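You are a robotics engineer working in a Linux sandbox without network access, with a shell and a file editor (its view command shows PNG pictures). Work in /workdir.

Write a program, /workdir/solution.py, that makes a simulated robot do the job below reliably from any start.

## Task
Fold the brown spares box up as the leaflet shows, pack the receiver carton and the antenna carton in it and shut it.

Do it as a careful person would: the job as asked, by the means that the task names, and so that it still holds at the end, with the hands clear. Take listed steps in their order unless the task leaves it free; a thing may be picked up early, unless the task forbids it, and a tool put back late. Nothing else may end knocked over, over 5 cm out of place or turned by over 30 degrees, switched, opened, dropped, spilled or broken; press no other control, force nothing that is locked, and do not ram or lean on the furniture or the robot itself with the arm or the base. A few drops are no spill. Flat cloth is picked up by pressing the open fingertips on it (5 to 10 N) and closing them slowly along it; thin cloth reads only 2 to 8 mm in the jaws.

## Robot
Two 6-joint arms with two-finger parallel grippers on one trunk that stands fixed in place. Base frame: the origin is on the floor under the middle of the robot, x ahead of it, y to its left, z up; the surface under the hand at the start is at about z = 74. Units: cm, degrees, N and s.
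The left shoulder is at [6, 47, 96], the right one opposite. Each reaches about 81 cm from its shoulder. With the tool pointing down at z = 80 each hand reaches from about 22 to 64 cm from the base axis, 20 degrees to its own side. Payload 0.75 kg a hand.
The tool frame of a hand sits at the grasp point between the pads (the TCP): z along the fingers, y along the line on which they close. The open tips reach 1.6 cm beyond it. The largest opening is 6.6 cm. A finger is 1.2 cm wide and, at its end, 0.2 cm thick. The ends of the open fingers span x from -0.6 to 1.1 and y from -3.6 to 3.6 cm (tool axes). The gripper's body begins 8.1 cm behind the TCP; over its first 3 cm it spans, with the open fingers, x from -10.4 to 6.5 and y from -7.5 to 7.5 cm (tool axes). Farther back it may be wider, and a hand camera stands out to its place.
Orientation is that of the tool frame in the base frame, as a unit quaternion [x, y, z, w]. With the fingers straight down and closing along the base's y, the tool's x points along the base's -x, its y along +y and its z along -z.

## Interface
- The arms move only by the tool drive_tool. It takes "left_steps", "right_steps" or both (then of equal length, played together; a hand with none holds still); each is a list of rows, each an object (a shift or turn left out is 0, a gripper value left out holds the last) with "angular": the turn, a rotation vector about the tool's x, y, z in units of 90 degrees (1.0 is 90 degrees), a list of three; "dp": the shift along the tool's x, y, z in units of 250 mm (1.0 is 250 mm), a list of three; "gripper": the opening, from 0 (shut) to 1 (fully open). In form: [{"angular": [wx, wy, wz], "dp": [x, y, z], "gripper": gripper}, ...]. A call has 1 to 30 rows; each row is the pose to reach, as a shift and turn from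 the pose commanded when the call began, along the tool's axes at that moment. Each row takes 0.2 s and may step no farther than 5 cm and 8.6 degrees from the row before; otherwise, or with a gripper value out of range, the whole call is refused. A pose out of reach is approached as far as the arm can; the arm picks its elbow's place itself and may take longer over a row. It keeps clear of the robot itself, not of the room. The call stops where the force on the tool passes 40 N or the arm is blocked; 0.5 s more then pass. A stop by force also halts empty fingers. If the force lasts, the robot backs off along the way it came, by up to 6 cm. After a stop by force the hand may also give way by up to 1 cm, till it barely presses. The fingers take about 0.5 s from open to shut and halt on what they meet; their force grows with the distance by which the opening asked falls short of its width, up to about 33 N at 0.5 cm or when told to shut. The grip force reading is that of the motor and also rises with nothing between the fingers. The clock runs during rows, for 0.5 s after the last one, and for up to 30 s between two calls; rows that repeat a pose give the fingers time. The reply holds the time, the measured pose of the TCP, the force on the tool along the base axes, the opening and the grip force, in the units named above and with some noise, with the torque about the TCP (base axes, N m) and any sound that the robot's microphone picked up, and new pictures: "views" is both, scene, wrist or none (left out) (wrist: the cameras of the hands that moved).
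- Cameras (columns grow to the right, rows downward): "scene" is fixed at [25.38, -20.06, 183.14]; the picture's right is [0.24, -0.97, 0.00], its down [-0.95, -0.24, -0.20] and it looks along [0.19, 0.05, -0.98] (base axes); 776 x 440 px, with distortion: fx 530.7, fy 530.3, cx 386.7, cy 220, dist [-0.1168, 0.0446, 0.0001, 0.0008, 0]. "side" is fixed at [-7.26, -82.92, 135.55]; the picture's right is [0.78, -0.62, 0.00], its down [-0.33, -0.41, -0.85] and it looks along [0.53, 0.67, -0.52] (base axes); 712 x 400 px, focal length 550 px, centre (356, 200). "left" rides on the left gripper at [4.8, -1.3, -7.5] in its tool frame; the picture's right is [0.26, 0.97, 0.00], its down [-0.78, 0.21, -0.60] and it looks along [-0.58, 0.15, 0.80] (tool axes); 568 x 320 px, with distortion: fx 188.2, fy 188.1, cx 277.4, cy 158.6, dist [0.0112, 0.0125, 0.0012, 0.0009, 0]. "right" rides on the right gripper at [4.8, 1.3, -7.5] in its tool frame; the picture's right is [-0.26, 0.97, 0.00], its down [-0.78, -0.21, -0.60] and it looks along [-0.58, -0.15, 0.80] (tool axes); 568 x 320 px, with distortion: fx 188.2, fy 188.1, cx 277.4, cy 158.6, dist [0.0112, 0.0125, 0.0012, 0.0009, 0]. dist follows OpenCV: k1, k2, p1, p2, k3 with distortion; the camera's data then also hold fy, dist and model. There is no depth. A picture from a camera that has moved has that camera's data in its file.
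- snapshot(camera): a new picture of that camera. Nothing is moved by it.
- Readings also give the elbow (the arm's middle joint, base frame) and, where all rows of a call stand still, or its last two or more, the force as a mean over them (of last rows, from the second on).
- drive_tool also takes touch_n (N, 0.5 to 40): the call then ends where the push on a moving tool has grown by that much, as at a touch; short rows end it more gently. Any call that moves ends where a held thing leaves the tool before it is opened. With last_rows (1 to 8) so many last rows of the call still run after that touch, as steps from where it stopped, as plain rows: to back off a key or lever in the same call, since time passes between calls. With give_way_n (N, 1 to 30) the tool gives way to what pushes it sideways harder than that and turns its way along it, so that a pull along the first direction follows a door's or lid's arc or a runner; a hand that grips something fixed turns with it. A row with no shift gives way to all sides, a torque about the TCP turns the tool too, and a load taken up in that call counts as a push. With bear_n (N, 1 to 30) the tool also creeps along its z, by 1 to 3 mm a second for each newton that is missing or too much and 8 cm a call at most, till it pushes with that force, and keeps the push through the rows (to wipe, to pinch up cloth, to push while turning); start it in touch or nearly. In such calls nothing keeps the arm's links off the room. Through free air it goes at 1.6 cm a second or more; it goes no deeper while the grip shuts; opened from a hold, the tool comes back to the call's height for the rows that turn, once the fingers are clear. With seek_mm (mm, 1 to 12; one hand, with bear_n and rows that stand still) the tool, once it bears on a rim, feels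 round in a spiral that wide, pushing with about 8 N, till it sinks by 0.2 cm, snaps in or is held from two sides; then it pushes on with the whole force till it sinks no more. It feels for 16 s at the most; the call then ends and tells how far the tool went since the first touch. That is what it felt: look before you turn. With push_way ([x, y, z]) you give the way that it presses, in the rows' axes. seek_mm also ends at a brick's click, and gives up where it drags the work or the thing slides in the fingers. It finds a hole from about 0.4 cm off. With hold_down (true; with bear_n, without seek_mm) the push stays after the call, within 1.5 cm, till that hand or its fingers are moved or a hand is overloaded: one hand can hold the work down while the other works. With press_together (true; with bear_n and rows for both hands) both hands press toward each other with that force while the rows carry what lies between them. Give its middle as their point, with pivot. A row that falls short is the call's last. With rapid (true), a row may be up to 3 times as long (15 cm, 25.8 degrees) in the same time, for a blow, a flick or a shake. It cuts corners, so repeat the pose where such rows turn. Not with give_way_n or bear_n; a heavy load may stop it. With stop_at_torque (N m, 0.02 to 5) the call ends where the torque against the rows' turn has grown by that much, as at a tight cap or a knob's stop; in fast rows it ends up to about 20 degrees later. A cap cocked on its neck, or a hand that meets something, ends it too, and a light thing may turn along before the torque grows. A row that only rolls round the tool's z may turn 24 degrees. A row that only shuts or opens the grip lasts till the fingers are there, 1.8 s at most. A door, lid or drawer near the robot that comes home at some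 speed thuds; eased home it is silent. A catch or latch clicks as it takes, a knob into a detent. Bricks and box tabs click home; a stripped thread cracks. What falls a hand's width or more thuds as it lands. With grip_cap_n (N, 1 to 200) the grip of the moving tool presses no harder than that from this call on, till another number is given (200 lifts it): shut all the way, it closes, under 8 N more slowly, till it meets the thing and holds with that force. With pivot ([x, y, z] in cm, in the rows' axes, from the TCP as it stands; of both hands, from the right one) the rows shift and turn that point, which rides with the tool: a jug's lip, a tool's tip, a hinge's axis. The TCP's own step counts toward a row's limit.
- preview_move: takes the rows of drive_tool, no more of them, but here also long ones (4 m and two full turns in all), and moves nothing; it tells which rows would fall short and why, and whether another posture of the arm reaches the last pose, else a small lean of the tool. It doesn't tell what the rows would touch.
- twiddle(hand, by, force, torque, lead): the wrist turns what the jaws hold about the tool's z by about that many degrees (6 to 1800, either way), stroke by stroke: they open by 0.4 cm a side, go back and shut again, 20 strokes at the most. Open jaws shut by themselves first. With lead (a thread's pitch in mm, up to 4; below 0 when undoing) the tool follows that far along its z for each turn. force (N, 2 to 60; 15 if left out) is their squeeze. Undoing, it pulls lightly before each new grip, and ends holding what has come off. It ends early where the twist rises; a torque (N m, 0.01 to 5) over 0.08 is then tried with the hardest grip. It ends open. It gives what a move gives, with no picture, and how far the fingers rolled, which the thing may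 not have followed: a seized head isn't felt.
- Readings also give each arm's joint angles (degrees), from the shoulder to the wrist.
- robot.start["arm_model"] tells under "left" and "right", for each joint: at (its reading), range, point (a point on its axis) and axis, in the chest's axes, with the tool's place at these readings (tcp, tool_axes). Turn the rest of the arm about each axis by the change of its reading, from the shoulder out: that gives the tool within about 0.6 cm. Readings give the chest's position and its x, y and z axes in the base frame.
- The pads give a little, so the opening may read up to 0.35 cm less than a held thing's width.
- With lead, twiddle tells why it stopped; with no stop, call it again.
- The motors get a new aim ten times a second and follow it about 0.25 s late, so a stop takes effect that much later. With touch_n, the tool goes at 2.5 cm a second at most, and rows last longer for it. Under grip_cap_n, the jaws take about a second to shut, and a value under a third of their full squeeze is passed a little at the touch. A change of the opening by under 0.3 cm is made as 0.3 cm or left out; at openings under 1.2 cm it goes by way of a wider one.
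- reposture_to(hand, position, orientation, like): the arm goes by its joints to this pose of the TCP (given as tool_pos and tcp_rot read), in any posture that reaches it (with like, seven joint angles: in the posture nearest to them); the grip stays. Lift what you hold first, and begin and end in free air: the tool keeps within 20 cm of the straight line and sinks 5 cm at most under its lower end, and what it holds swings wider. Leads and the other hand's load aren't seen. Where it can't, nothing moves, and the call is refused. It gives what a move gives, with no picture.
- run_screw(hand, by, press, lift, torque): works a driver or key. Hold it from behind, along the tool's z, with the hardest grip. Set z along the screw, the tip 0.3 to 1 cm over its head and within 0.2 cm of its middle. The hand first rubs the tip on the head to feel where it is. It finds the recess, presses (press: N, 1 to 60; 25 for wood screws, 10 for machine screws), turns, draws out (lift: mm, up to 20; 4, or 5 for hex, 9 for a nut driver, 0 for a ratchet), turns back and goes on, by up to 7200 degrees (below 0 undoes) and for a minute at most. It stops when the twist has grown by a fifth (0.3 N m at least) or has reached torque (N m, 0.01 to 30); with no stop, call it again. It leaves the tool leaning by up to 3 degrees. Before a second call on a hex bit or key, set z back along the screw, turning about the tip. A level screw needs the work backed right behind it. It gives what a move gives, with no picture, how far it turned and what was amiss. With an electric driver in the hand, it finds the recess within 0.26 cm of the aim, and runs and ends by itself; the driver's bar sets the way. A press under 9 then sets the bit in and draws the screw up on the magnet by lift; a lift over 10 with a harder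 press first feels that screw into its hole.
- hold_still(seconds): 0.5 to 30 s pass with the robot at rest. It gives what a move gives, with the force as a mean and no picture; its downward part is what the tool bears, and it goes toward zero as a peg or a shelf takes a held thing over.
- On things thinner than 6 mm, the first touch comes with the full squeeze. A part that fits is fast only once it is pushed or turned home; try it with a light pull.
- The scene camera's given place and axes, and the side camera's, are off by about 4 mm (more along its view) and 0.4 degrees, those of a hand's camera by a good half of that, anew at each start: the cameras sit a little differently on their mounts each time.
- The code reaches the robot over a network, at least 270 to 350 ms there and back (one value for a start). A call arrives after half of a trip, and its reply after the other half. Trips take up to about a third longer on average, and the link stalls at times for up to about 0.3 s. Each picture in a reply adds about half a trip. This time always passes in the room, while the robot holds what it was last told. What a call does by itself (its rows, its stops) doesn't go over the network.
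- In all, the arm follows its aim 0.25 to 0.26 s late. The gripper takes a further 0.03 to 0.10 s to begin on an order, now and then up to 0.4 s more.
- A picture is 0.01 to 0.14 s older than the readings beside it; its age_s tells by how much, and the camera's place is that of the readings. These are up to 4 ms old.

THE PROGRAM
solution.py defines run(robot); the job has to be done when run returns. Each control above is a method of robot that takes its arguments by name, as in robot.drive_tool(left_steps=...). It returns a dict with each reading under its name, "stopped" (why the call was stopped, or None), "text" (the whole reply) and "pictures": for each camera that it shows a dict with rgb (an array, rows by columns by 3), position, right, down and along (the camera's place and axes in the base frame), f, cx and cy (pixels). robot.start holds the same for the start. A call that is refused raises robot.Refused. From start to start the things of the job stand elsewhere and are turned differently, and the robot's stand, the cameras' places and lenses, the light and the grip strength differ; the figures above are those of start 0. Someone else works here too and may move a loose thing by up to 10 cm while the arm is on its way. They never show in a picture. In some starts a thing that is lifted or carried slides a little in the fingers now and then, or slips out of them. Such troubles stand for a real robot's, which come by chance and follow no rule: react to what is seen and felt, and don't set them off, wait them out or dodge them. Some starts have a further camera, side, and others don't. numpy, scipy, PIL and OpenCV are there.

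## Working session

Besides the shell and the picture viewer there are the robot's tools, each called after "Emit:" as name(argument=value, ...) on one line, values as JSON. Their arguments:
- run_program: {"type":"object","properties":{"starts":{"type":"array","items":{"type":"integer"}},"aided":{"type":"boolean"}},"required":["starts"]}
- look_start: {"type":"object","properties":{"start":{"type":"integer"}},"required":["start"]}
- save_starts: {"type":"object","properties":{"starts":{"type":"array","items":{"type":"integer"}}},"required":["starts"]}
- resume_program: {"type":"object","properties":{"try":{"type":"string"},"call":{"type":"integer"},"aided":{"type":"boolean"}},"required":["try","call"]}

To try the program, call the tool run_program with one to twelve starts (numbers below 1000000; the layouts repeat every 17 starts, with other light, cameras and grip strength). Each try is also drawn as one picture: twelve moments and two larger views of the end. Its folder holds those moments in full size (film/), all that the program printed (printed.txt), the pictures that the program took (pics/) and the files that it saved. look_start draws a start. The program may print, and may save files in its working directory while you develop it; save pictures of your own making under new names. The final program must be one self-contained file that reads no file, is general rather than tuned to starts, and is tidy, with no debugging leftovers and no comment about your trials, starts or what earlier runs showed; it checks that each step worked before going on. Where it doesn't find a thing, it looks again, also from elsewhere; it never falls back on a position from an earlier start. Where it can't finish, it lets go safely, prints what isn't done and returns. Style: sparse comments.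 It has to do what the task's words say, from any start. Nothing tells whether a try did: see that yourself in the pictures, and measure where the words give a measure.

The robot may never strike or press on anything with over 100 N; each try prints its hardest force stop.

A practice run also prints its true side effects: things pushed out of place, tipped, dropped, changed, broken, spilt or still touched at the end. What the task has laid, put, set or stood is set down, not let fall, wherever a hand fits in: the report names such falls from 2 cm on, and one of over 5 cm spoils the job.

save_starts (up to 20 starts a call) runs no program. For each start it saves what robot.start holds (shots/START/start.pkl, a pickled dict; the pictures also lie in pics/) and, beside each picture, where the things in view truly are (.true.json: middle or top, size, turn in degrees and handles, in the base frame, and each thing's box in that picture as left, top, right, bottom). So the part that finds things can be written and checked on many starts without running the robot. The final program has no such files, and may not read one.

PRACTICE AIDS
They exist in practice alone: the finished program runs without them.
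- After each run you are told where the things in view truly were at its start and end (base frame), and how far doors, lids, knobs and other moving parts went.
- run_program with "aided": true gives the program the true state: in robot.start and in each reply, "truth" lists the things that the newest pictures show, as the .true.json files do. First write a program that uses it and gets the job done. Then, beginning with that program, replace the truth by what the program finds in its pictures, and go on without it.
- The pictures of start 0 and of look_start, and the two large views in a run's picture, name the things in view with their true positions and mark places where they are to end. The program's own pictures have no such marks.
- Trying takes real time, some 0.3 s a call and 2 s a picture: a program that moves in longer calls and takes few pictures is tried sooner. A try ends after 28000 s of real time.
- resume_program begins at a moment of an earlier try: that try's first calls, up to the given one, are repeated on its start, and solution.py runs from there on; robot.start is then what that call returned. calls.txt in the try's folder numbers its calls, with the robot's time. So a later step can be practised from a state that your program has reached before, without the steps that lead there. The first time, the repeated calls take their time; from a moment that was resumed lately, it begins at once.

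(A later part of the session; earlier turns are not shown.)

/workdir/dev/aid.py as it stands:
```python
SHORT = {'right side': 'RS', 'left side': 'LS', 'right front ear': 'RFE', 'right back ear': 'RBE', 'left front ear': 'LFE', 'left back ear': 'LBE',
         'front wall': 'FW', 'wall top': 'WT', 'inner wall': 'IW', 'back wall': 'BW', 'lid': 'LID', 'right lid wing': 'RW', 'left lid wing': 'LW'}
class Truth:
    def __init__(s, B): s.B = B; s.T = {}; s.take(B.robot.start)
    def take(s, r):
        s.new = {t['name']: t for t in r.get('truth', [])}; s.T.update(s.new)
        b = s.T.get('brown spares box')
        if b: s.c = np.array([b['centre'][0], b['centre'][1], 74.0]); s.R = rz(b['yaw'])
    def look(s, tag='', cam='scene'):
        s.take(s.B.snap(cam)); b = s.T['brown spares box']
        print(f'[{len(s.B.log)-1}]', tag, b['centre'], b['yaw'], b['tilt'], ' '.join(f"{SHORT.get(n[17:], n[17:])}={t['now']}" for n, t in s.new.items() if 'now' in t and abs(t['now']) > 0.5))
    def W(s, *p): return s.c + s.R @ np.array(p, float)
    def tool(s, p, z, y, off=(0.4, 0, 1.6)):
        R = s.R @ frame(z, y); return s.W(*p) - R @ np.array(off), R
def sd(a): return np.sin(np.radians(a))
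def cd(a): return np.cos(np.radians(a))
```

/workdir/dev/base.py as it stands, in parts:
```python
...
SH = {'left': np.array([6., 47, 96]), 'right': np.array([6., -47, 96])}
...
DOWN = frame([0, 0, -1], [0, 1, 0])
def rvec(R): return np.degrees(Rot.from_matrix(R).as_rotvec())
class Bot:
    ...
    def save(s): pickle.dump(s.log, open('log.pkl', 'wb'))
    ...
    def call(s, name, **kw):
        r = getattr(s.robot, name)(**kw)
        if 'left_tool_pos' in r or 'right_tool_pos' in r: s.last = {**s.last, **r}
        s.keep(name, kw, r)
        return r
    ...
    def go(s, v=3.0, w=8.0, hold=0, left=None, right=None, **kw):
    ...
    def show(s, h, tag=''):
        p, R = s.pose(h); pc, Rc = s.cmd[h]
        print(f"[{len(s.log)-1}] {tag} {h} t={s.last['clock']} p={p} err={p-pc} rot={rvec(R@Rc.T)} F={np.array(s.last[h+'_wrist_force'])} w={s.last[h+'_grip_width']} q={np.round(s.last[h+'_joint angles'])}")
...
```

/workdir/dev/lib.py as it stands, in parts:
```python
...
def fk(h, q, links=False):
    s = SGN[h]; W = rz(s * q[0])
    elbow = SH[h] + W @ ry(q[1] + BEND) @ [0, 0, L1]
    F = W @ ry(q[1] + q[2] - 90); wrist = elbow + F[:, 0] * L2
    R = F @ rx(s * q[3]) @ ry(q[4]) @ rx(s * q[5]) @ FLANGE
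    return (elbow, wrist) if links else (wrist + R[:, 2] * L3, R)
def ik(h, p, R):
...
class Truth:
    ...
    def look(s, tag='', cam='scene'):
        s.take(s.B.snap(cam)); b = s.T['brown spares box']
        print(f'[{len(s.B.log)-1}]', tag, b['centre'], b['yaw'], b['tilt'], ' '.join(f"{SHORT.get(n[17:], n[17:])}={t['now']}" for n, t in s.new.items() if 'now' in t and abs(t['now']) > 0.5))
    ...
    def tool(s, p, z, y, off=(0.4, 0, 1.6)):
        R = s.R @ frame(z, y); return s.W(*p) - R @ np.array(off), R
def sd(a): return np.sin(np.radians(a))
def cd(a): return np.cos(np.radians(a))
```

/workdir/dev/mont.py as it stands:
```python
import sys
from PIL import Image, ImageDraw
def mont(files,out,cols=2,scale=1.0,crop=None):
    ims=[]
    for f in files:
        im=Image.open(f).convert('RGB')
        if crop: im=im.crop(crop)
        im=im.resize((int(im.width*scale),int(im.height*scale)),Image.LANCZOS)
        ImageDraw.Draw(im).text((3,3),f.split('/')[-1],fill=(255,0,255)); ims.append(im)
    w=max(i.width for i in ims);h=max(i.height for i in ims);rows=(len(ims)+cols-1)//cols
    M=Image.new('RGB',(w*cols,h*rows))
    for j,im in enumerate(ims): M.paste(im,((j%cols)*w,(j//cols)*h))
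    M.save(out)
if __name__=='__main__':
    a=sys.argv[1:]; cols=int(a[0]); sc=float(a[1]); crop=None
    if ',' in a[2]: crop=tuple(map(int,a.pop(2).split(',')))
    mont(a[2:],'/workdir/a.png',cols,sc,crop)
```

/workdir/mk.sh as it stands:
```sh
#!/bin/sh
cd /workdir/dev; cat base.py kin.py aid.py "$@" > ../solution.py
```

Emit:
run_program(starts=[10], aided=true)

```text
start 10: the program ran to its end; ended at 35 s after 23 calls; force stops 0; side effects: spares box is still touched; picture: runs/004_start10/film.png
truly, at the start (base frame, cm): brown spares box middle [40.5, 1.8, 74.1], turned 164.0 degrees; receiver carton middle [33.3, 29.1, 74.8], turned -5.0 degrees; brown spares box inside top [40.5, 1.6, 74.3], turned 164.0 degrees; antenna carton middle [49.5, 30.0, 74.8], turned -103.0 degrees; brown spares box back wall middle [37.4, -9.3, 74.1], turned to -0.0 degrees (shut 90.0, open 0.0); brown spares box right back ear middle [26.9, -6.0, 74.1], turned to 0.0 degrees (shut 90.0, open 0.0); brown spares box right side middle [29.9, 4.8, 74.1], turned to -0.0 degrees (shut 90.0, open 0.0); brown spares box left back ear middle [48.0, -12.1, 74.1], turned to 0.0 degrees (shut 90.0, open 0.0); brown spares box left side middle [51.1, -1.3, 74.1], turned to -0.0 degrees (shut 90.0, open 0.0); brown spares box lid middle [34.3, -19.9, 74.1], turned to 0.0 degrees (shut 90.0, open 0.0); brown spares box right lid wing middle [24.7, -17.5, 74.1], turned to 0.0 degrees (shut 90.0, open 0.0); brown spares box front wall middle [43.7, 12.8, 74.1], turned to -0.0 degrees (shut 90.0, open 0.0); brown spares box right front ear middle [33.1, 15.6, 74.1], turned to -0.0 degrees (shut 90.0, open 0.0); brown spares box wall top middle [44.6, 15.9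, 74.1], turned to -0.0 degrees (shut 90.0, open 0.0); brown spares box left lid wing middle [43.8, -23.0, 74.1], turned to 0.0 degrees (shut 90.0, open 0.0); brown spares box left front ear middle [54.2, 9.5, 74.1], turned to -0.0 degrees (shut 90.0, open 0.0)
truly, at the end (base frame, cm): brown spares box middle [41.1, 1.2, 74.1], turned 164.0 degrees; receiver carton middle [33.3, 29.1, 74.8], turned -5.0 degrees; brown spares box inside top [41.0, 1.0, 74.3], turned 164.0 degrees; antenna carton middle [49.5, 30.0, 74.8], turned -103.0 degrees; brown spares box right side middle [30.4, 4.2, 74.2], turned to 0.3 degrees (shut 90.0, open 0.0); brown spares box front wall middle [44.1, 12.3, 74.2], turned to 0.0 degrees (shut 90.0, open 0.0); brown spares box left front ear middle [54.7, 9.1, 74.2], turned to 0.1 degrees (shut 90.0, open 0.0); brown spares box wall top middle [45.0, 15.4, 74.2], turned to -0.0 degrees (shut 90.0, open 0.0); brown spares box left side middle [51.7, -1.8, 74.2], turned to 0.1 degrees (shut 90.0, open 0.0); brown spares box right back ear middle [27.4, -6.7, 74.2], turned to 0.0 degrees (shut 90.0, open 0.0); brown spares box inner wall middle [45.8, 18.4, 74.2], turned to -0.0 degrees (shut 90.0, open 0.0); brown spares box back wall middle [38.0, -9.9, 74.1], turned to 0.0 degrees (shut 90.0, open 0.0); brown spares box right front ear middle [33.5, 15.0, 74.2], turned to 0.1 degrees (shut 90.0, open 0.0); brown spares box left back ear middle [48.6, -12.6, 74.2], turned to 0.0 degrees (shut 90.0, open 0.0); brown spares box right lid wing middle [25.4, -18.2, 74.2], turned to 0.0 degrees (shut 90.0, open 0.0); brown spares box lid middle [35.0, -20.5, 74.1], turned to -0.0 degrees (shut 90.0, open 0.0)
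truly, parts that move: brown spares box back wall turns from 90 (shut) to 0 (open) degrees: -0 at the start, -0 to -0 on the way, 0 at the end; brown spares box right back ear turns from 90 (shut) to 0 (open) degrees: 0 at the start, 0 to 0 on the way, 0 at the end; brown spares box right side turns from 90 (shut) to 0 (open) degrees: -0 at the start, -0 to 0.3 on the way, 0.3 at the end; brown spares box left back ear turns from 90 (shut) to 0 (open) degrees: 0 at the start, 0 to 0 on the way, 0 at the end; brown spares box left side turns from 90 (shut) to 0 (open) degrees: -0 at the start, -0 to 0.1 on the way, 0.1 at the end; brown spares box lid turns from 90 (shut) to 0 (open) degrees: 0 at the start, 0 to 0 on the way, -0 at the end; brown spares box right lid wing turns from 90 (shut) to 0 (open) degrees: 0 at the start, 0 to 0 on the way, 0 at the end; brown spares box front wall turns from 90 (shut) to 0 (open) degrees: -0 at the start, -0 to 0.1 on the way, 0 at the end
[3]  left t=7.7 p=[46.94  7.18 76.07] err=[ 0.63 -0.39  2.18] rot=[-1.21 -0.01  0.57] F=[-8.1  9.1 22. ] w=6.59 q=[34. 53.  0. 70. 38. 53. 86.]
[3]  right t=7.7 p=[28.36  2.95 76.24] err=[0.36 0.27 0.9 ] rot=[ 0.4  -0.41  0.14] F=[1.2 0.3 6.5] w=6.58 q=[69. 52.  0. 64. -9. 62. -1.]
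[4] down [40.8, 1.4, 74.1] 164.0 0 
[6]  right t=11.2 p=[28.46  3.05 76.22] err=[-2.05  1.41  0.78] rot=[ 0.73 -0.03  2.04] F=[-4.1  3.7  6.9] w=6.59 q=[69. 52.  0. 64. -9. 62. -3.]
[7] push [40.8, 1.4, 74.1] 164.0 0 
[10] arc 10 [41.0, 1.3, 74.1] 164.0 0 
[12] arc 20 [41.0, 1.2, 74.1] 164.0 0 
[14] arc 40 [41.0, 1.2, 74.1] 164.0 0 
[17] arc 60 [41.0, 1.2, 74.1] 164.0 0 
[19] arc 90 [41.0, 1.2, 74.1] 164.0 0 
[21] back [41.0, 1.2, 74.1] 164.0 0 
[23] later [41.1, 1.2, 74.1] 164.0 0
```

```bash
cd /workdir/runs/004_start10; ls pics | grep png | tr '\n' ' '; python3 ../../dev/mont.py 2 1.3 $(ls pics/*_right.png | tail -3) $(ls pics/*_scene.png | sed -n 3p)
```

```text
000_left.png 000_right.png 000_scene.png 000_side.png 005_scene.png 006_right.png 008_scene.png 009_right.png 011_scene.png 013_scene.png 015_scene.png 016_right.png 018_scene.png 020_scene.png 022_scene.png 025_scene.png 
```

View /workdir/a.png

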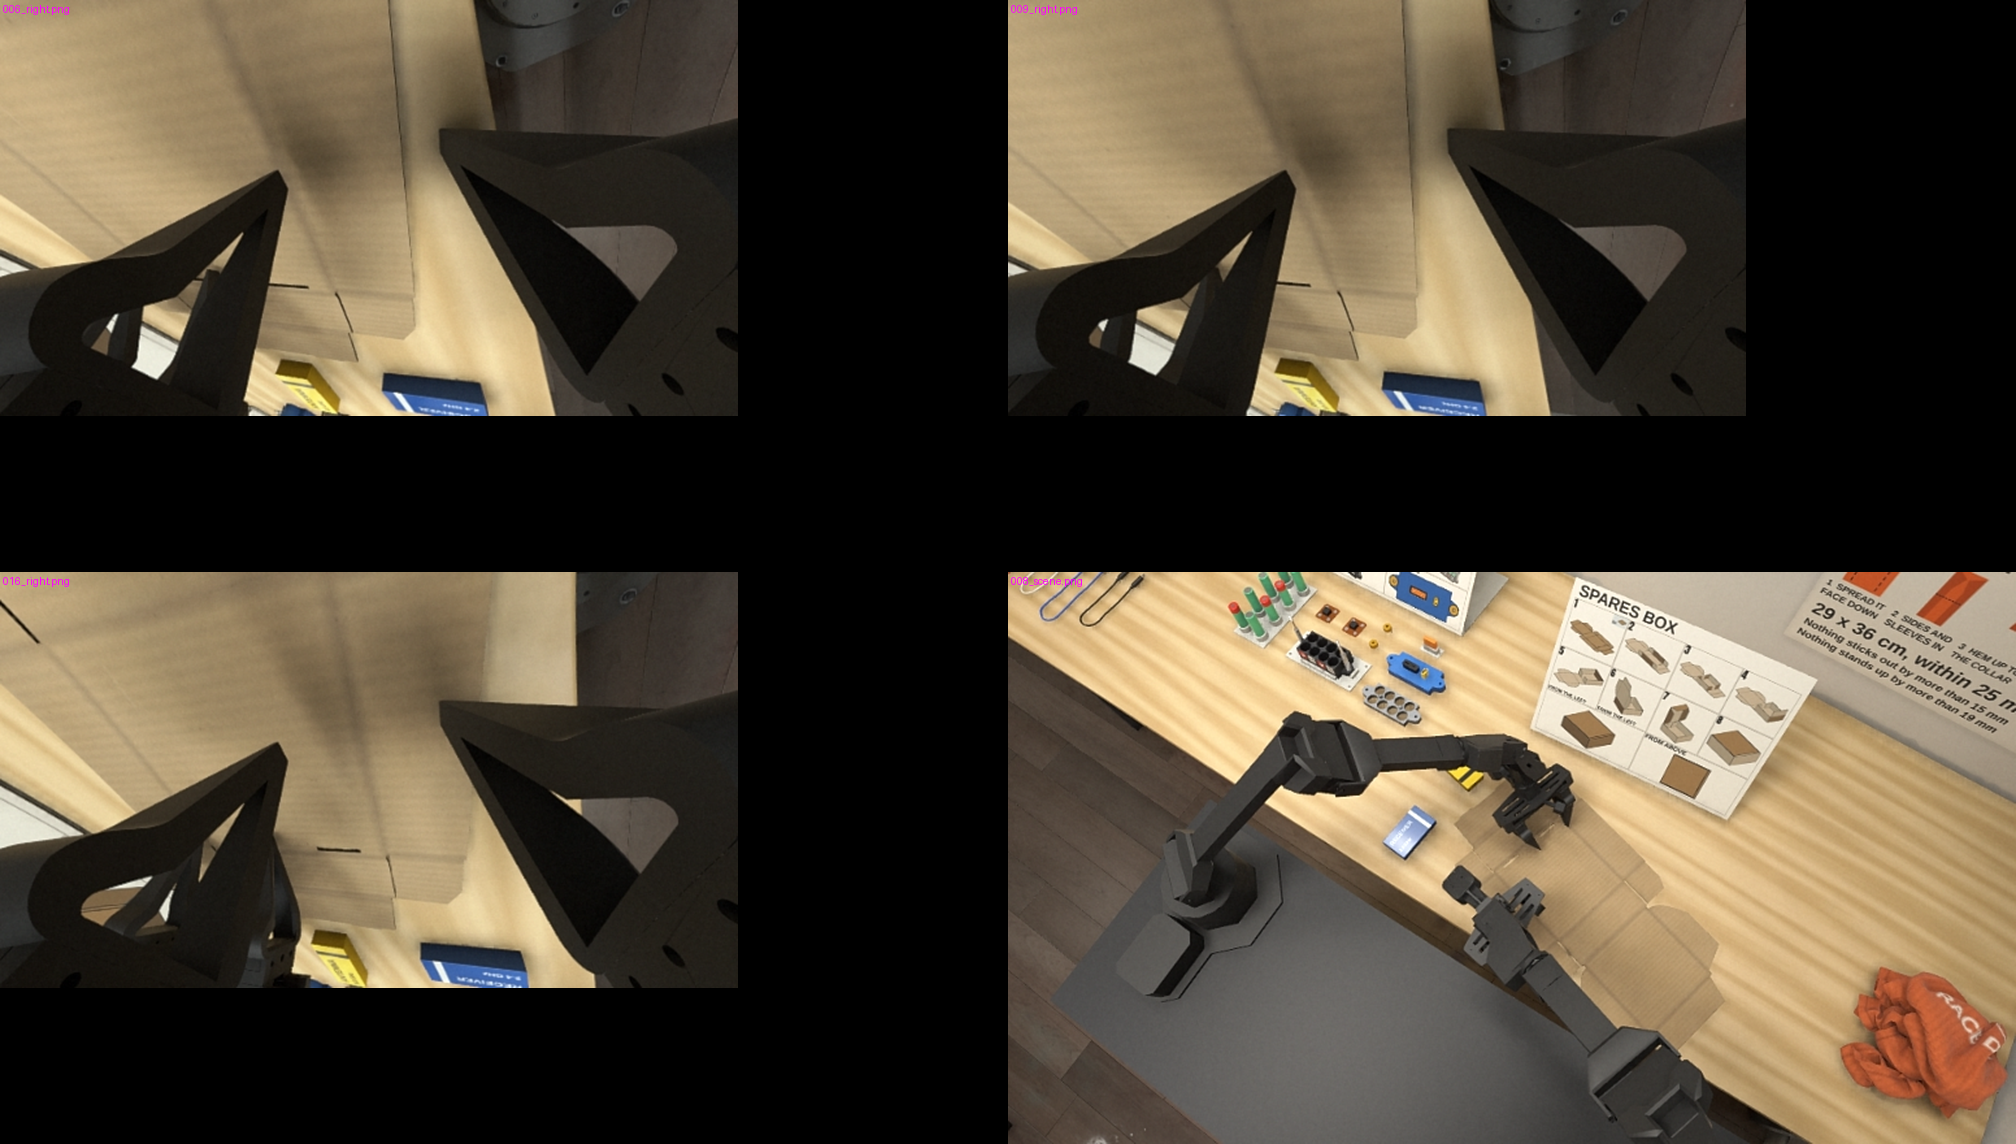

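```bash
cd /workdir/dev; cat >> kin.py <<'E'
def jac(h, q):
    p, R = fk(h, q); J = np.zeros((6, 6))
    for j in range(6):
        d = np.zeros(6); d[j] = 0.01
        p2, R2 = fk(h, q + d)
        J[:3, j] = (p2 - p) / 100 / np.radians(0.01); J[3:, j] = rvec(R2 @ R.T) / 0.01
    return J
E
cat base.py kin.py aid.py > lib.py; cat > t.py <<'E'
from lib import *
X=[];Y=[]
for run in ('002_start0','004_start10'):
  L=pickle.load(open(f'../runs/{run}/log.pkl','rb'))
  for h in SH:
    X=[];Y=[]
    for i,(n,a,d,cmd) in enumerate(L):
        if h+'_tool_pos' not in d or d['stopped']: continue
        if run[:3]=='002' and i>24: continue
        p=np.array(d[h+'_tool_pos']);R=Rot.from_quat(d[h+'_tcp_rot']).as_matrix()
        q=ik(h,p,R); qc=ik(h,*cmd[h])
        tau=jac(h,q).T@np.r_[d[h+'_wrist_force'],d[h+'_ft_torque']]
        X.append(q-qc);Y.append(tau)
        if run[:3]=='004' and (h=='right' or i in(3,6)): print(i,h[0],'lag',q-qc,'tau',tau)
    X=np.array(X);Y=np.array(Y)
    print(run,h,'k Nm/rad',np.array([np.polyfit(np.radians(X[:,j]),Y[:,j],1)[0] for j in range(6)]),'r',np.array([np.corrcoef(X[:,j],Y[:,j])[0,1] for j in range(6)]))
E
python3 t.py
```

```text
002_start0 left k Nm/rad [ -5.53 -14.85 169.67  15.32 -86.83   4.12] r [-0.15 -0.35  0.95  0.3  -0.67  0.31]
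002_start0 right k Nm/rad [  3.54 193.26 117.25   8.66  58.64   5.56] r [0.03 0.83 0.82 0.29 0.47 0.64]
3 l lag [-0.33 -1.63 -1.1   0.19  1.83  1.24] tau [-0.24 -9.13 -1.49  0.89  3.01  0.26]
6 l lag [-0.33 -1.63 -1.06  0.33  1.7   1.17] tau [-0.62 -8.65 -1.58  0.81  2.67  0.26]
004_start10 left k Nm/rad [102.23 331.93 146.15  82.88  73.88  16.02] r [0.62 0.99 0.93 0.94 0.87 0.97]
0 r lag [0. 0. 0. 0. 0. 0.] tau [ 0.26 -0.24 -0.19  0.1  -0.05  0.05]
1 r lag [-0.17 -0.6   0.05 -0.24  0.03  0.29] tau [-0.29 -0.14  1.02  0.08  0.99  0.12]
2 r lag [-0.16 -0.42 -0.78 -0.28  0.54 -0.27] tau [ 0.29 -1.57 -0.98 -0.   -0.14 -0.08]
3 r lag [-0.16 -0.55 -0.79 -0.2   0.77 -0.33] tau [-0.47 -3.53 -1.84 -0.17 -0.   -0.08]
6 r lag [ 2.47 -0.48 -0.71  0.32  0.53  0.21] tau [ 2.88 -3.97 -2.35  0.93 -0.32 -0.02]
9 r lag [ 0.64  1.2  -0.74  0.07  0.23  0.26] tau [ 0.95  0.23 -1.96  0.46 -1.81  0.18]
11 r lag [ 0.08  1.35 -0.46 -0.09  0.24  0.31] tau [ 0.3   1.14 -1.01  0.18 -1.41  0.09]
13 r lag [ 0.29  1.25 -0.15 -0.26  0.26  0.26] tau [ 0.48  1.23 -0.59  0.21 -1.1   0.09]
16 r lag [ 0.31  1.12  0.25 -0.37  0.14  0.43] tau [ 0.16  2.04  0.8   0.15 -0.22  0.06]
18 r lag [ 0.25  0.55  0.13 -0.18  0.19  0.24] tau [-0.05  1.48  1.71  0.13  0.79  0.09]
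20 r lag [-0.24  1.27 -0.49 -0.15  0.19 -0.24] tau [-0.25  0.05 -2.78 -0.26 -2.33 -0.06]
22 r lag [-0.22  1.12 -0.47 -0.15  0.3  -0.4 ] tau [ 0.07  0.53 -1.86 -0.1  -1.78 -0.06]
004_start10 right k Nm/rad [ 64.73  99.41 181.86  70.14   0.67  14.18] r [0.96 0.75 0.85 0.73 0.   0.84]
```

```bash
cd /workdir
cat > dev/e2.py <<'E'
def run(robot):
    B = Bot(robot); T = Truth(B)
    try:
        zl, yl = [0, sd(30), -cd(30)], [1, 0, 0]
        hold = lambda z: T.tool((-4, -6, z), zl, yl)
        t = 8
        zr, yr = [-sd(t), 0, -cd(t)], [1, 0, 0]
        sc = lambda x, z: T.tool((x, 3, z), zr, yr, (0.4, 3.3, 1.6))
        B.go(left=[hold(12)], right=[sc(15, 14)])
        B.go(left=[hold(2), hold(-1)], right=[sc(15, 2), sc(15, 1)], v=2, hold=2)
        B.go(right=[sc(15, -0.4)], v=0.5, hold=2); B.show('right')
        B.go(right=[sc(10.5, -0.4)], v=0.5, hold=2); B.show('right'); T.look('push', 'right')
        for z in (0.5, 1.2, 2, 3):
            B.go(right=[sc(10.5, z)], v=0.25, hold=2); B.show('right'); T.look(f'z {z}', 'right')
        zr = [0, 0, -1]
        for a in (70, 90, 110, 130, 150):
            B.go(right=[sc(8.15 + 4 * cd(a), 0.3 + 4 * sd(a))], v=1, hold=3); T.look(f'arc {a}', 'right'); B.show('right')
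            B.go(right=[sc(8.15 + 4.2 * cd(b), 0.3 + 4.2 * sd(b)) for b in range(a - 20, 25, -20)], v=1, hold=3); T.look(f'   back', 'right')
            if a < 150: B.go(right=[sc(8.15 + 4 * cd(b), 0.3 + 4 * sd(b)) for b in range(30, a, 20)], v=1)
        B.call('hold_still', seconds=10); T.look('later', 'right')
    finally:
        B.save()
E
./mk.sh e2.py
```

```text
(no output)
```

Emit:
run_program(starts=[10], aided=true)

```text
start 10: the program ran to its end; ended at 74 s after 39 calls; force stops 0; side effects: spares box is still touched; picture: runs/005_start10/film.png
truly, at the start (base frame, cm): brown spares box middle [40.5, 1.8, 74.1], turned 164.0 degrees; receiver carton middle [33.3, 29.1, 74.8], turned -5.0 degrees; brown spares box inside top [40.5, 1.6, 74.3], turned 164.0 degrees; antenna carton middle [49.5, 30.0, 74.8], turned -103.0 degrees; brown spares box back wall middle [37.4, -9.3, 74.1], turned to -0.0 degrees (shut 90.0, open 0.0); brown spares box right back ear middle [26.9, -6.0, 74.1], turned to 0.0 degrees (shut 90.0, open 0.0); brown spares box right side middle [29.9, 4.8, 74.1], turned to -0.0 degrees (shut 90.0, open 0.0); brown spares box left back ear middle [48.0, -12.1, 74.1], turned to 0.0 degrees (shut 90.0, open 0.0); brown spares box left side middle [51.1, -1.3, 74.1], turned to -0.0 degrees (shut 90.0, open 0.0); brown spares box lid middle [34.3, -19.9, 74.1], turned to 0.0 degrees (shut 90.0, open 0.0); brown spares box right lid wing middle [24.7, -17.5, 74.1], turned to 0.0 degrees (shut 90.0, open 0.0); brown spares box front wall middle [43.7, 12.8, 74.1], turned to -0.0 degrees (shut 90.0, open 0.0); brown spares box right front ear middle [33.1, 15.6, 74.1], turned to -0.0 degrees (shut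 90.0, open 0.0); brown spares box wall top middle [44.6, 15.9, 74.1], turned to -0.0 degrees (shut 90.0, open 0.0); brown spares box left lid wing middle [43.8, -23.0, 74.1], turned to 0.0 degrees (shut 90.0, open 0.0); brown spares box left front ear middle [54.2, 9.5, 74.1], turned to -0.0 degrees (shut 90.0, open 0.0)
truly, at the end (base frame, cm): brown spares box middle [43.0, 1.0, 74.1], turned 172.0 degrees; receiver carton middle [33.3, 29.1, 74.8], turned -5.0 degrees; brown spares box inside top [42.9, 0.8, 74.3], turned 172.0 degrees; antenna carton middle [49.5, 30.0, 74.8], turned -103.0 degrees; brown spares box right side middle [32.0, 2.4, 74.1], turned to 0.0 degrees (shut 90.0, open 0.0); brown spares box front wall middle [44.5, 12.4, 74.2], turned to 0.1 degrees (shut 90.0, open 0.0); brown spares box left front ear middle [55.3, 10.7, 74.2], turned to 0.1 degrees (shut 90.0, open 0.0); brown spares box wall top middle [44.9, 15.6, 74.2], turned to -0.0 degrees (shut 90.0, open 0.0); brown spares box right back ear middle [30.6, -8.7, 74.2], turned to 0.0 degrees (shut 90.0, open 0.0); brown spares box left side middle [53.9, -0.5, 74.2], turned to 0.0 degrees (shut 90.0, open 0.0); brown spares box inner wall middle [45.3, 18.7, 74.2], turned to -0.0 degrees (shut 90.0, open 0.0); brown spares box back wall middle [41.4, -10.5, 74.1], turned to 0.0 degrees (shut 90.0, open 0.0); brown spares box right front ear middle [33.5, 13.6, 74.2], turned to 0.0 degrees (shut 90.0, open 0.0); brown spares box left back ear middle [52.4, -11.6, 74.2], turned to 0.0 degrees (shut 90.0, open 0.0); brown spares box right lid wing middle [30.1, -20.4, 74.2], turned to 0.0 degrees (shut 90.0, open 0.0); brown spares box lid middle [40.0, -21.4, 74.1], turned to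 -0.0 degrees (shut 90.0, open 0.0)
truly, parts that move: brown spares box back wall turns from 90 (shut) to 0 (open) degrees: -0 at the start, -0 to -0 on the way, 0 at the end; brown spares box right back ear turns from 90 (shut) to 0 (open) degrees: 0 at the start, 0 to 0 on the way, 0 at the end; brown spares box right side turns from 90 (shut) to 0 (open) degrees: -0 at the start, -0 to 3.9 on the way, 0 at the end; brown spares box left back ear turns from 90 (shut) to 0 (open) degrees: 0 at the start, 0 to 0 on the way, 0 at the end; brown spares box left side turns from 90 (shut) to 0 (open) degrees: -0 at the start, -0 to -0 on the way, 0 at the end; brown spares box lid turns from 90 (shut) to 0 (open) degrees: 0 at the start, 0 to 0 on the way, -0 at the end; brown spares box right lid wing turns from 90 (shut) to 0 (open) degrees: 0 at the start, 0 to 0 on the way, 0 at the end; brown spares box front wall turns from 90 (shut) to 0 (open) degrees: -0 at the start, -0 to 0.1 on the way, 0.1 at the end
[3]  right t=7.5 p=[28.66  2.86 76.4 ] err=[0.37 0.26 0.76] rot=[ 0.47 -0.5   0.15] F=[0.7 0.5 2.7] w=6.59 q=[68. 52.  0. 64. -9. 62. -1.]
[4]  right t=10.6 p=[29.93  2.61 76.21] err=[-2.69  1.25  0.57] rot=[0.24 0.62 2.25] F=[-11.1 -10.3   5.6] w=6.59 q=[67. 53.  0. 63. -8. 63. -6.]
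[5] push [40.9, 1.4, 74.1] 164.0 0 
[6]  right t=13.4 p=[30.41  2.3  76.2 ] err=[-2.61  1.34 -0.34] rot=[-0.05  0.82  2.06] F=[-3.1  7.5 -1.6] w=6.59 q=[66. 53.  0. 63. -8. 63. -6.]
[7] z 0.5 [41.4, 1.2, 74.1] 165.0 0 
[8]  right t=16.1 p=[30.97  1.55 76.23] err=[-2.56  0.93 -1.01] rot=[-0.64  1.15  1.75] F=[-2.5  8.1 -4.1] w=6.59 q=[65. 53.  0. 64. -8. 63. -8.]
[9] z 1.2 [42.0, 1.0, 74.1] 167.0 0 
[10]  right t=18.8 p=[31.54  0.98 76.53] err=[-2.61  0.84 -1.51] rot=[-1.31  1.63  1.75] F=[-2.4 10.4 -5.6] w=6.59 q=[ 64.  52.   0.  64.  -8.  64. -11.]
[11] z 2 [42.6, 1.0, 74.1] 170.0 0 RS=3.9
[12]  right t=21.9 p=[34.88 -0.71 78.  ] err=[ 0.07 -0.44 -1.04] rot=[-1.15  0.61 -0.74] F=[ 3.2  5.2 -3.8] w=6.59 q=[ 61.  50.   0.  65.  -8.  64. -15.]
[13] z 3 [43.0, 1.0, 74.1] 172.0 0 
[15] arc 70 [43.0, 1.0, 74.1] 172.0 0 
[15]  right t=24.3 p=[36.44 -0.74 80.02] err=[-0.04 -0.03  0.36] rot=[-0.1  -0.24 -0.28] F=[-6.1 -9.4  1.6] w=6.59 q=[ 57.  51.   0.  58.  -0.  70. -25.]
[17]    back [43.0, 1.0, 74.1] 172.0 0 
[20] arc 90 [43.0, 1.0, 74.1] 172.0 0 
[20]  right t=31.5 p=[37.65 -0.81 80.24] err=[-0.19  0.09  0.34] rot=[ 0.31 -0.18 -0.03] F=[-6.6 -9.4  0.5] w=6.59 q=[ 56.  52.   0.  56.   0.  72. -26.]
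[22]    back [43.0, 1.0, 74.1] 172.0 0 
[25] arc 110 [43.0, 1.0, 74.1] 172.0 0 
[25]  right t=39.4 p=[39.04 -1.   80.02] err=[-0.15  0.09  0.36] rot=[ 0.31 -0.18 -0.03] F=[ -7.4 -11.    1.4] w=6.59 q=[ 54.  54.   0.  52.   0.  73. -28.]
[27]    back [43.0, 1.0, 74.1] 172.0 0 
[30] arc 130 [43.0, 1.0, 74.1] 172.0 0 
[30]  right t=48.1 p=[40.27 -1.2  79.27] err=[-0.11  0.06  0.31] rot=[ 0.31 -0.18 -0.03] F=[ -8.5 -10.2   2.2] w=6.59 q=[ 53.  56.   0.  50.   0.  74. -29.]
[32]    back [43.0, 1.0, 74.1] 172.0 0 
[35] arc 150 [43.0, 1.0, 74.1] 172.0 0 
[35]  right t=57.5 p=[41.04 -1.21 78.26] err=[-0.23  0.17  0.36] rot=[ 0.31 -0.18 -0.03] F=[ -8.5 -10.6   2.5] w=6.59 q=[ 52.  59.   0.  47.   0.  74. -30.]
[37]    back [43.0, 1.0, 74.1] 172.0 0 
[39] later [43.0, 1.0, 74.1] 172.0 0
```

```bash
cd /workdir
cat > dev/e3.py <<'E'
def run(robot):
    B = Bot(robot)
    try:
        P = {'left': np.array([32., 42, 90]), 'right': np.array([42., -38, 90])}
        R0 = {'left': DOWN, 'right': DOWN}
        B.go(**{h: [(P[h], R0[h], 0)] for h in SH}, hold=3)
        q0 = {h: ik(h, P[h], R0[h]) for h in SH}
        for s in (1, -1, 1, -1):
            for amp in (3, 4):
                B.go(**{h: [fk(h, q0[h] + s * amp * np.ones(6))] for h in SH}, v=1.0, w=2, hold=3)
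        for s in (1, -1, 1, -1):
            B.go(**{h: [fk(h, q0[h] + s * 6 * np.ones(6))] for h in SH}, v=4, w=8)
        B.go(**{h: [(P[h], R0[h], 0)] for h in SH})
        for h in SH: P[h][2] = 73.8
        B.go(**{h: [(P[h] + [0, 0, 3], R0[h]), (P[h], R0[h])] for h in SH}, v=1, hold=4)
        for d, r in (([2, 0, 0], [0, 0, 0]), ([-2, 0, 0], [0, 0, 0]), ([0, 2, 0], [0, 0, 0]), ([0, -2, 0], [0, 0, 0]), ([0, 0, 0], [5, 0, 0]), ([0, 0, 0], [-5, 0, 0]), ([0, 0, 0], [0, 5, 0]), ([0, 0, 0], [0, -5, 0]), ([0, 0, .8], [0, 0, 8]), ([0, 0, -.4], [0, 0, -8])):
            B.go(**{h: [(P[h] + d, Rot.from_rotvec(np.radians(r)).as_matrix() @ R0[h])] for h in SH}, v=1, hold=4)
        B.go(**{h: [(P[h] + [0, 0, 10], R0[h])] for h in SH})
    finally:
        B.save()
E
./mk.sh e3.py
```

```text
(no output)
```

Emit:
run_program(starts=[10,6], aided=true)

```text
start 10: the program ran to its end; ended at 58 s after 26 calls; force stops 10, the hardest at 66 N; side effects: none; picture: runs/006_start10/film.png
truly, at the start (base frame, cm): brown spares box middle [40.5, 1.8, 74.1], turned 164.0 degrees; receiver carton middle [33.3, 29.1, 74.8], turned -5.0 degrees; brown spares box inside top [40.5, 1.6, 74.3], turned 164.0 degrees; antenna carton middle [49.5, 30.0, 74.8], turned -103.0 degrees; brown spares box back wall middle [37.4, -9.3, 74.1], turned to -0.0 degrees (shut 90.0, open 0.0); brown spares box right back ear middle [26.9, -6.0, 74.1], turned to 0.0 degrees (shut 90.0, open 0.0); brown spares box right side middle [29.9, 4.8, 74.1], turned to -0.0 degrees (shut 90.0, open 0.0); brown spares box left back ear middle [48.0, -12.1, 74.1], turned to 0.0 degrees (shut 90.0, open 0.0); brown spares box left side middle [51.1, -1.3, 74.1], turned to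 -0.0 degrees (shut 90.0, open 0.0); brown spares box lid middle [34.3, -19.9, 74.1], turned to 0.0 degrees (shut 90.0, open 0.0); brown spares box right lid wing middle [24.7, -17.5, 74.1], turned to 0.0 degrees (shut 90.0, open 0.0); brown spares box front wall middle [43.7, 12.8, 74.1], turned to -0.0 degrees (shut 90.0, open 0.0); brown spares box right front ear middle [33.1, 15.6, 74.1], turned to -0.0 degrees (shut 90.0, open 0.0); brown spares box wall top middle [44.6, 15.9, 74.1], turned to -0.0 degrees (shut 90.0, open 0.0); brown spares box left lid wing middle [43.8, -23.0, 74.1], turned to 0.0 degrees (shut 90.0, open 0.0); brown spares box left front ear middle [54.2, 9.5, 74.1], turned to -0.0 degrees (shut 90.0, open 0.0)
truly, at the end (base frame, cm): brown spares box middle [40.5, 1.8, 74.1], turned 164.0 degrees; receiver carton middle [33.3, 29.1, 74.8], turned -5.0 degrees; brown spares box inside top [40.5, 1.6, 74.3], turned 164.0 degrees; antenna carton middle [49.5, 30.0, 74.8], turned -103.0 degrees; brown spares box lid flap middle [31.4, -30.0, 74.1], turned to 0.0 degrees (shut 90.0, open 0.0); brown spares box left lid wing middle [43.8, -23.0, 74.1], turned to 0.0 degrees (shut 90.0, open 0.0); brown spares box lid middle [34.3, -19.9, 74.1], turned to 0.0 degrees (shut 90.0, open 0.0); grey cell spacer middle [54.0, 48.5, 75.0], turned -90.0 degrees; brown spares box right lid wing middle [24.7, -17.5, 74.1], turned to 0.0 degrees (shut 90.0, open 0.0); brown spares box left back ear middle [48.0, -12.1, 74.1], turned to 0.0 degrees (shut 90.0, open 0.0); brown spares box right front ear middle [33.1, 15.6, 74.1], turned to -0.0 degrees (shut 90.0, open 0.0); brown spares box inner wall middle [45.5, 18.9, 74.1], turned to 0.0 degrees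 (shut 90.0, open 0.0); brown spares box back wall middle [37.4, -9.3, 74.1], turned to -0.0 degrees (shut 90.0, open 0.0); brown spares box wall top middle [44.6, 15.9, 74.1], turned to -0.0 degrees (shut 90.0, open 0.0); orange t-shirt middle [48.4, -67.2, 78.0], its own corners (two of the hem, then the upper outer ends) [[49.3, -55.4, 74.2], [50.2, -68.3, 74.2], [38.0, -57.1, 74.2], [55.4, -59.9, 74.1]], the middle of its top edge [46.0, -80.5, 74.5], 13% lying open; blue pack lid middle [62.7, 48.5, 75.7], turned -90.0 degrees
truly, parts that move: brown spares box back wall turns from 90 (shut) to 0 (open) degrees: -0 at the start, -0 to -0 on the way, -0 at the end; brown spares box right back ear turns from 90 (shut) to 0 (open) degrees: 0 at the start, 0 to 0 on the way, 0 at the end; brown spares box right side turns from 90 (shut) to 0 (open) degrees: -0 at the start, -0 to -0 on the way, -0 at the end; brown spares box left back ear turns from 90 (shut) to 0 (open) degrees: 0 at the start, 0 to 0 on the way, 0 at the end; brown spares box left side turns from 90 (shut) to 0 (open) degrees: -0 at the start, -0 to -0 on the way, -0 at the end; brown spares box lid turns from 90 (shut) to 0 (open) degrees: 0 at the start, 0 to 0 on the way, 0 at the end; brown spares box right lid wing turns from 90 (shut) to 0 (open) degrees: 0 at the start, 0 to 0 on the way, 0 at the end; brown spares box front wall turns from 90 (shut) to 0 (open) degrees: -0 at the start, -0 to -0 on the way, -0 at the end
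  STOP stopped in row 18 (left hand): the force on the tool passed its limit at 51 N (the readings are from after the stop); the commanded pose is now the measured one
  STOP stopped in row 3 (left hand): the force on the tool passed its limit at 66 N (the readings are from after the stop); the commanded pose is now the measured one
  STOP stopped in row 5 (left hand): the force on the tool passed its limit at 65 N (the readings are from after the stop); the commanded pose is now the measured one
  STOP stopped in row 4 (left hand): the force on the tool passed its limit at 56 N (the readings are from after the stop); the commanded pose is now the measured one
  STOP stopped in row 4 (left hand): the force on the tool passed its limit at 64 N (the readings are from after the stop); the commanded pose is now the measured one
  STOP stopped in row 3 (left hand): the force on the tool passed its limit at 52 N (the readings are from after the stop); the commanded pose is now the measured one
  STOP stopped in row 3 (left hand): the force on the tool passed its limit at 55 N (the readings are from after the stop); the commanded pose is now the measured one
  STOP stopped in row 3 (left hand): the force on the tool passed its limit at 56 N (the readings are from after the stop); the commanded pose is now the measured one
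  STOP stopped in row 3 (left hand): the force on the tool passed its limit at 46 N (the readings are from after the stop); the commanded pose is now the measured one
  STOP stopped in row 2 (left hand): the force on the tool passed its limit at 49 N (the readings are from after the stop); the commanded pose is now the measured one

start 6: the program ran to its end; ended at 58 s after 26 calls; force stops 11, the hardest at 64 N; side effects: none; picture: runs/006_start6/film.png
truly, at the start (base frame, cm): brown spares box middle [40.8, -3.2, 74.1], turned 145.0 degrees; receiver carton middle [31.0, 24.7, 74.8], turned 65.0 degrees; brown spares box inside top [40.7, -3.4, 74.3], turned 145.0 degrees; antenna carton middle [43.6, 30.9, 74.8], turned -27.0 degrees; grey cell spacer middle [49.0, 48.5, 75.0], turned -90.0 degrees; brown spares box inner wall middle [50.9, 11.5, 74.1], turned to -0.0 degrees (shut 90.0, open 0.0); brown spares box right front ear middle [38.1, 12.3, 74.1], turned to -0.0 degrees (shut 90.0, open 0.0); brown spares box right back ear middle [25.4, -6.3, 74.1], turned to 0.0 degrees (shut 90.0, open 0.0); blue pack lid middle [57.7, 48.5, 75.7], turned -90.0 degrees; brown spares box wall top middle [49.1, 8.9, 74.1], turned to -0.0 degrees (shut 90.0, open 0.0); brown spares box right side middle [31.7, 3.0, 74.1], turned to -0.0 degrees (shut 90.0, open 0.0); brown spares box back wall middle [34.3, -12.7, 74.1], turned to -0.0 degrees (shut 90.0, open 0.0); brown spares box front wall middle [47.3, 6.3, 74.1], turned to -0.0 degrees (shut 90.0, open 0.0); orange fuse middle [64.7, 49.5, 75.9], turned -90.0 degrees; brown spares box right lid wing middle [19.7, -16.4, 74.1], turned to 0.0 degrees (shut 90.0, open 0.0); brown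 spares box lid middle [28.0, -21.8, 74.1], turned to 0.0 degrees (shut 90.0, open 0.0)
truly, at the end (base frame, cm): brown spares box middle [40.8, -3.2, 74.1], turned 145.0 degrees; receiver carton middle [31.0, 24.7, 74.8], turned 65.0 degrees; brown spares box inside top [40.7, -3.4, 74.3], turned 145.0 degrees; antenna carton middle [43.6, 30.9, 74.8], turned -27.0 degrees; brown spares box left lid wing middle [36.0, -27.7, 74.1], turned to 0.0 degrees (shut 90.0, open 0.0); grey cell spacer middle [49.0, 48.5, 75.0], turned -90.0 degrees; brown spares box left back ear middle [43.5, -18.7, 74.1], turned to 0.0 degrees (shut 90.0, open 0.0); brown spares box lid flap middle [22.1, -30.5, 74.1], turned to 0.0 degrees (shut 90.0, open 0.0); brown spares box lid middle [28.0, -21.8, 74.1], turned to 0.0 degrees (shut 90.0, open 0.0); brown spares box back wall middle [34.3, -12.7, 74.1], turned to -0.0 degrees (shut 90.0, open 0.0); blue pack lid middle [57.7, 48.5, 75.7], turned -90.0 degrees; orange t-shirt middle [43.4, -67.2, 78.0], its own corners (two of the hem, then the upper outer ends) [[44.3, -55.4, 74.2], [45.2, -68.3, 74.2], [33.0, -57.1, 74.2], [50.4, -59.9, 74.1]], the middle of its top edge [41.0, -80.6, 74.5], 13% lying open; brown spares box left side middle [49.9, -9.5, 74.1], turned to -0.0 degrees (shut 90.0, open 0.0); brown spares box right front ear middle [38.1, 12.3, 74.1], turned to -0.0 degrees (shut 90.0, open 0.0); brown spares box right lid wing middle [19.7, -16.4, 74.1], turned to 0.0 degrees (shut 90.0, open 0.0); cell holder middle [51.0, 67.0, 79.4], turned -90.0 degrees
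truly, parts that move: brown spares box inner wall turns from 90 (shut) to 0 (open) degrees: -0 at the start, -0 to -0 on the way, -0 at the end; brown spares box right front ear turns from 90 (shut) to 0 (open) degrees: -0 at the start, -0 to -0 on the way, -0 at the end; brown spares box right back ear turns from 90 (shut) to 0 (open) degrees: 0 at the start, 0 to 0 on the way, 0 at the end; brown spares box wall top turns from 90 (shut) to 0 (open) degrees: -0 at the start, -0 to -0 on the way, -0 at the end; brown spares box right side turns from 90 (shut) to 0 (open) degrees: -0 at the start, -0 to -0 on the way, -0 at the end; brown spares box back wall turns from 90 (shut) to 0 (open) degrees: -0 at the start, -0 to -0 on the way, -0 at the end; brown spares box front wall turns from 90 (shut) to 0 (open) degrees: -0 at the start, -0 to -0 on the way, -0 at the end; brown spares box right lid wing turns from 90 (shut) to 0 (open) degrees: 0 at the start, 0 to 0 on the way, 0 at the end
  STOP stopped in row 19 (left hand): the force on the tool passed its limit at 48 N (the readings are from after the stop); the commanded pose is now the measured one
  STOP stopped in row 3 (left hand): the force on the tool passed its limit at 61 N (the readings are from after the stop); the commanded pose is now the measured one
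  STOP stopped in row 4 (left hand): the force on the tool passed its limit at 62 N (the readings are from after the stop); the commanded pose is now the measured one
  STOP stopped in row 4 (left hand): the force on the tool passed its limit at 54 N (the readings are from after the stop); the commanded pose is now the measured one
  STOP stopped in row 3 (left hand): the force on the tool passed its limit at 56 N (the readings are from after the stop); the commanded pose is now the measured one
  STOP stopped in row 3 (left hand): the force on the tool passed its limit at 46 N (the readings are from after the stop); the commanded pose is now the measured one
  STOP stopped in row 3 (left hand): the force on the tool passed its limit at 64 N (the readings are from after the stop); the commanded pose is now the measured one
  STOP stopped in row 3 (left hand): the force on the tool passed its limit at 46 N (the readings are from after the stop); the commanded pose is now the measured one
  STOP stopped in row 3 (left hand): the force on the tool passed its limit at 51 N (the readings are from after the stop); the commanded pose is now the measured one
  STOP stopped in row 4 (left hand): the force on the tool passed its limit at 40 N (the readings are from after the stop); the commanded pose is now the measured one
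  STOP stopped in row 3 (left hand): the force on the tool passed its limit at 50 N (the readings are from after the stop); the commanded pose is now the measured one
```

```bash
cd /workdir/dev; cat > t.py <<'E'
from lib import *
for run in ('006_start10','006_start6'):
  L=pickle.load(open(f'../runs/{run}/log.pkl','rb'))
  for h in SH:
    X=[];Y=[]
    for i,(n,a,d,cmd) in enumerate(L[:15]):
        p=np.array(d[h+'_tool_pos']);R=Rot.from_quat(d[h+'_tcp_rot']).as_matrix()
        q=ik(h,p,R); qc=ik(h,*cmd[h])
        tau=jac(h,q).T@np.r_[d.get(h+'_mean force',d[h+'_wrist_force']),d[h+'_ft_torque']]
        X.append(q-qc);Y.append(tau)
    X=np.array(X);Y=np.array(Y)
    up=[2,3,6,7];dn=[4,5,8,9]
    print(run,h,'play',(X[dn].mean(0)-X[up].mean(0))/2,'bias',(X[dn].mean(0)+X[up].mean(0))/2,'sd',X[up].std(0))
    print('     fric',(Y[dn].mean(0)-Y[up].mean(0))/2,'bias',(Y[dn].mean(0)+Y[up].mean(0))/2,'k',np.round((Y[dn].mean(0)-Y[up].mean(0))/np.radians(X[dn].mean(0)-X[up].mean(0))))
    print('     fast play',(X[[11,13]].mean(0)-X[[10,12]].mean(0))/2)
E
python3 t.py
```

```text
006_start10 left play [0.2  0.41 0.46 0.26 0.13 0.07] bias [-0.01  0.08 -0.    0.7   0.   -0.37] sd [0.06 0.09 0.03 0.11 0.06 0.13]
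     fric [0.23 0.8  0.83 0.24 0.11 0.08] bias [ 0.03  0.24  0.14  0.03 -0.01  0.02] k [ 64. 111. 103.  53.  49.  59.]
     fast play [ 0.43  0.39  0.73  0.14 -0.04  0.46]
006_start10 right play [0.1  0.62 0.52 0.33 0.05 0.25] bias [-0.28  0.1   0.38  1.25 -0.29 -0.95] sd [0.06 0.11 0.13 0.09 0.16 0.08]
     fric [0.18 1.16 0.81 0.2  0.07 0.11] bias [ 0.04  0.29  0.04  0.03 -0.05  0.01] k [109. 106.  89.  34.  77.  25.]
     fast play [0.05 0.61 0.73 0.48 0.05 0.32]
006_start6 left play [0.2  0.46 0.36 0.15 0.13 0.19] bias [-0.07 -0.16  0.06  0.31 -0.08 -0.25] sd [0.09 0.15 0.13 0.07 0.09 0.1 ]
     fric [0.11 0.77 0.76 0.15 0.09 0.06] bias [ 0.02  0.23  0.12  0.01 -0.01 -0.  ] k [ 32.  95. 123.  58.  40.  17.]
     fast play [0.08 0.44 0.58 0.36 0.13 0.05]
006_start6 right play [0.21 0.58 0.43 0.21 0.17 0.34] bias [-0.22  0.1   0.6   1.37 -0.26 -0.76] sd [0.07 0.1  0.18 0.08 0.15 0.09]
     fric [0.23 1.11 0.84 0.2  0.1  0.09] bias [ 0.04  0.35  0.15  0.01 -0.03 -0.01] k [ 64. 110. 111.  55.  33.  16.]
     fast play [0.2  0.71 0.6  0.41 0.13 0.25]
```

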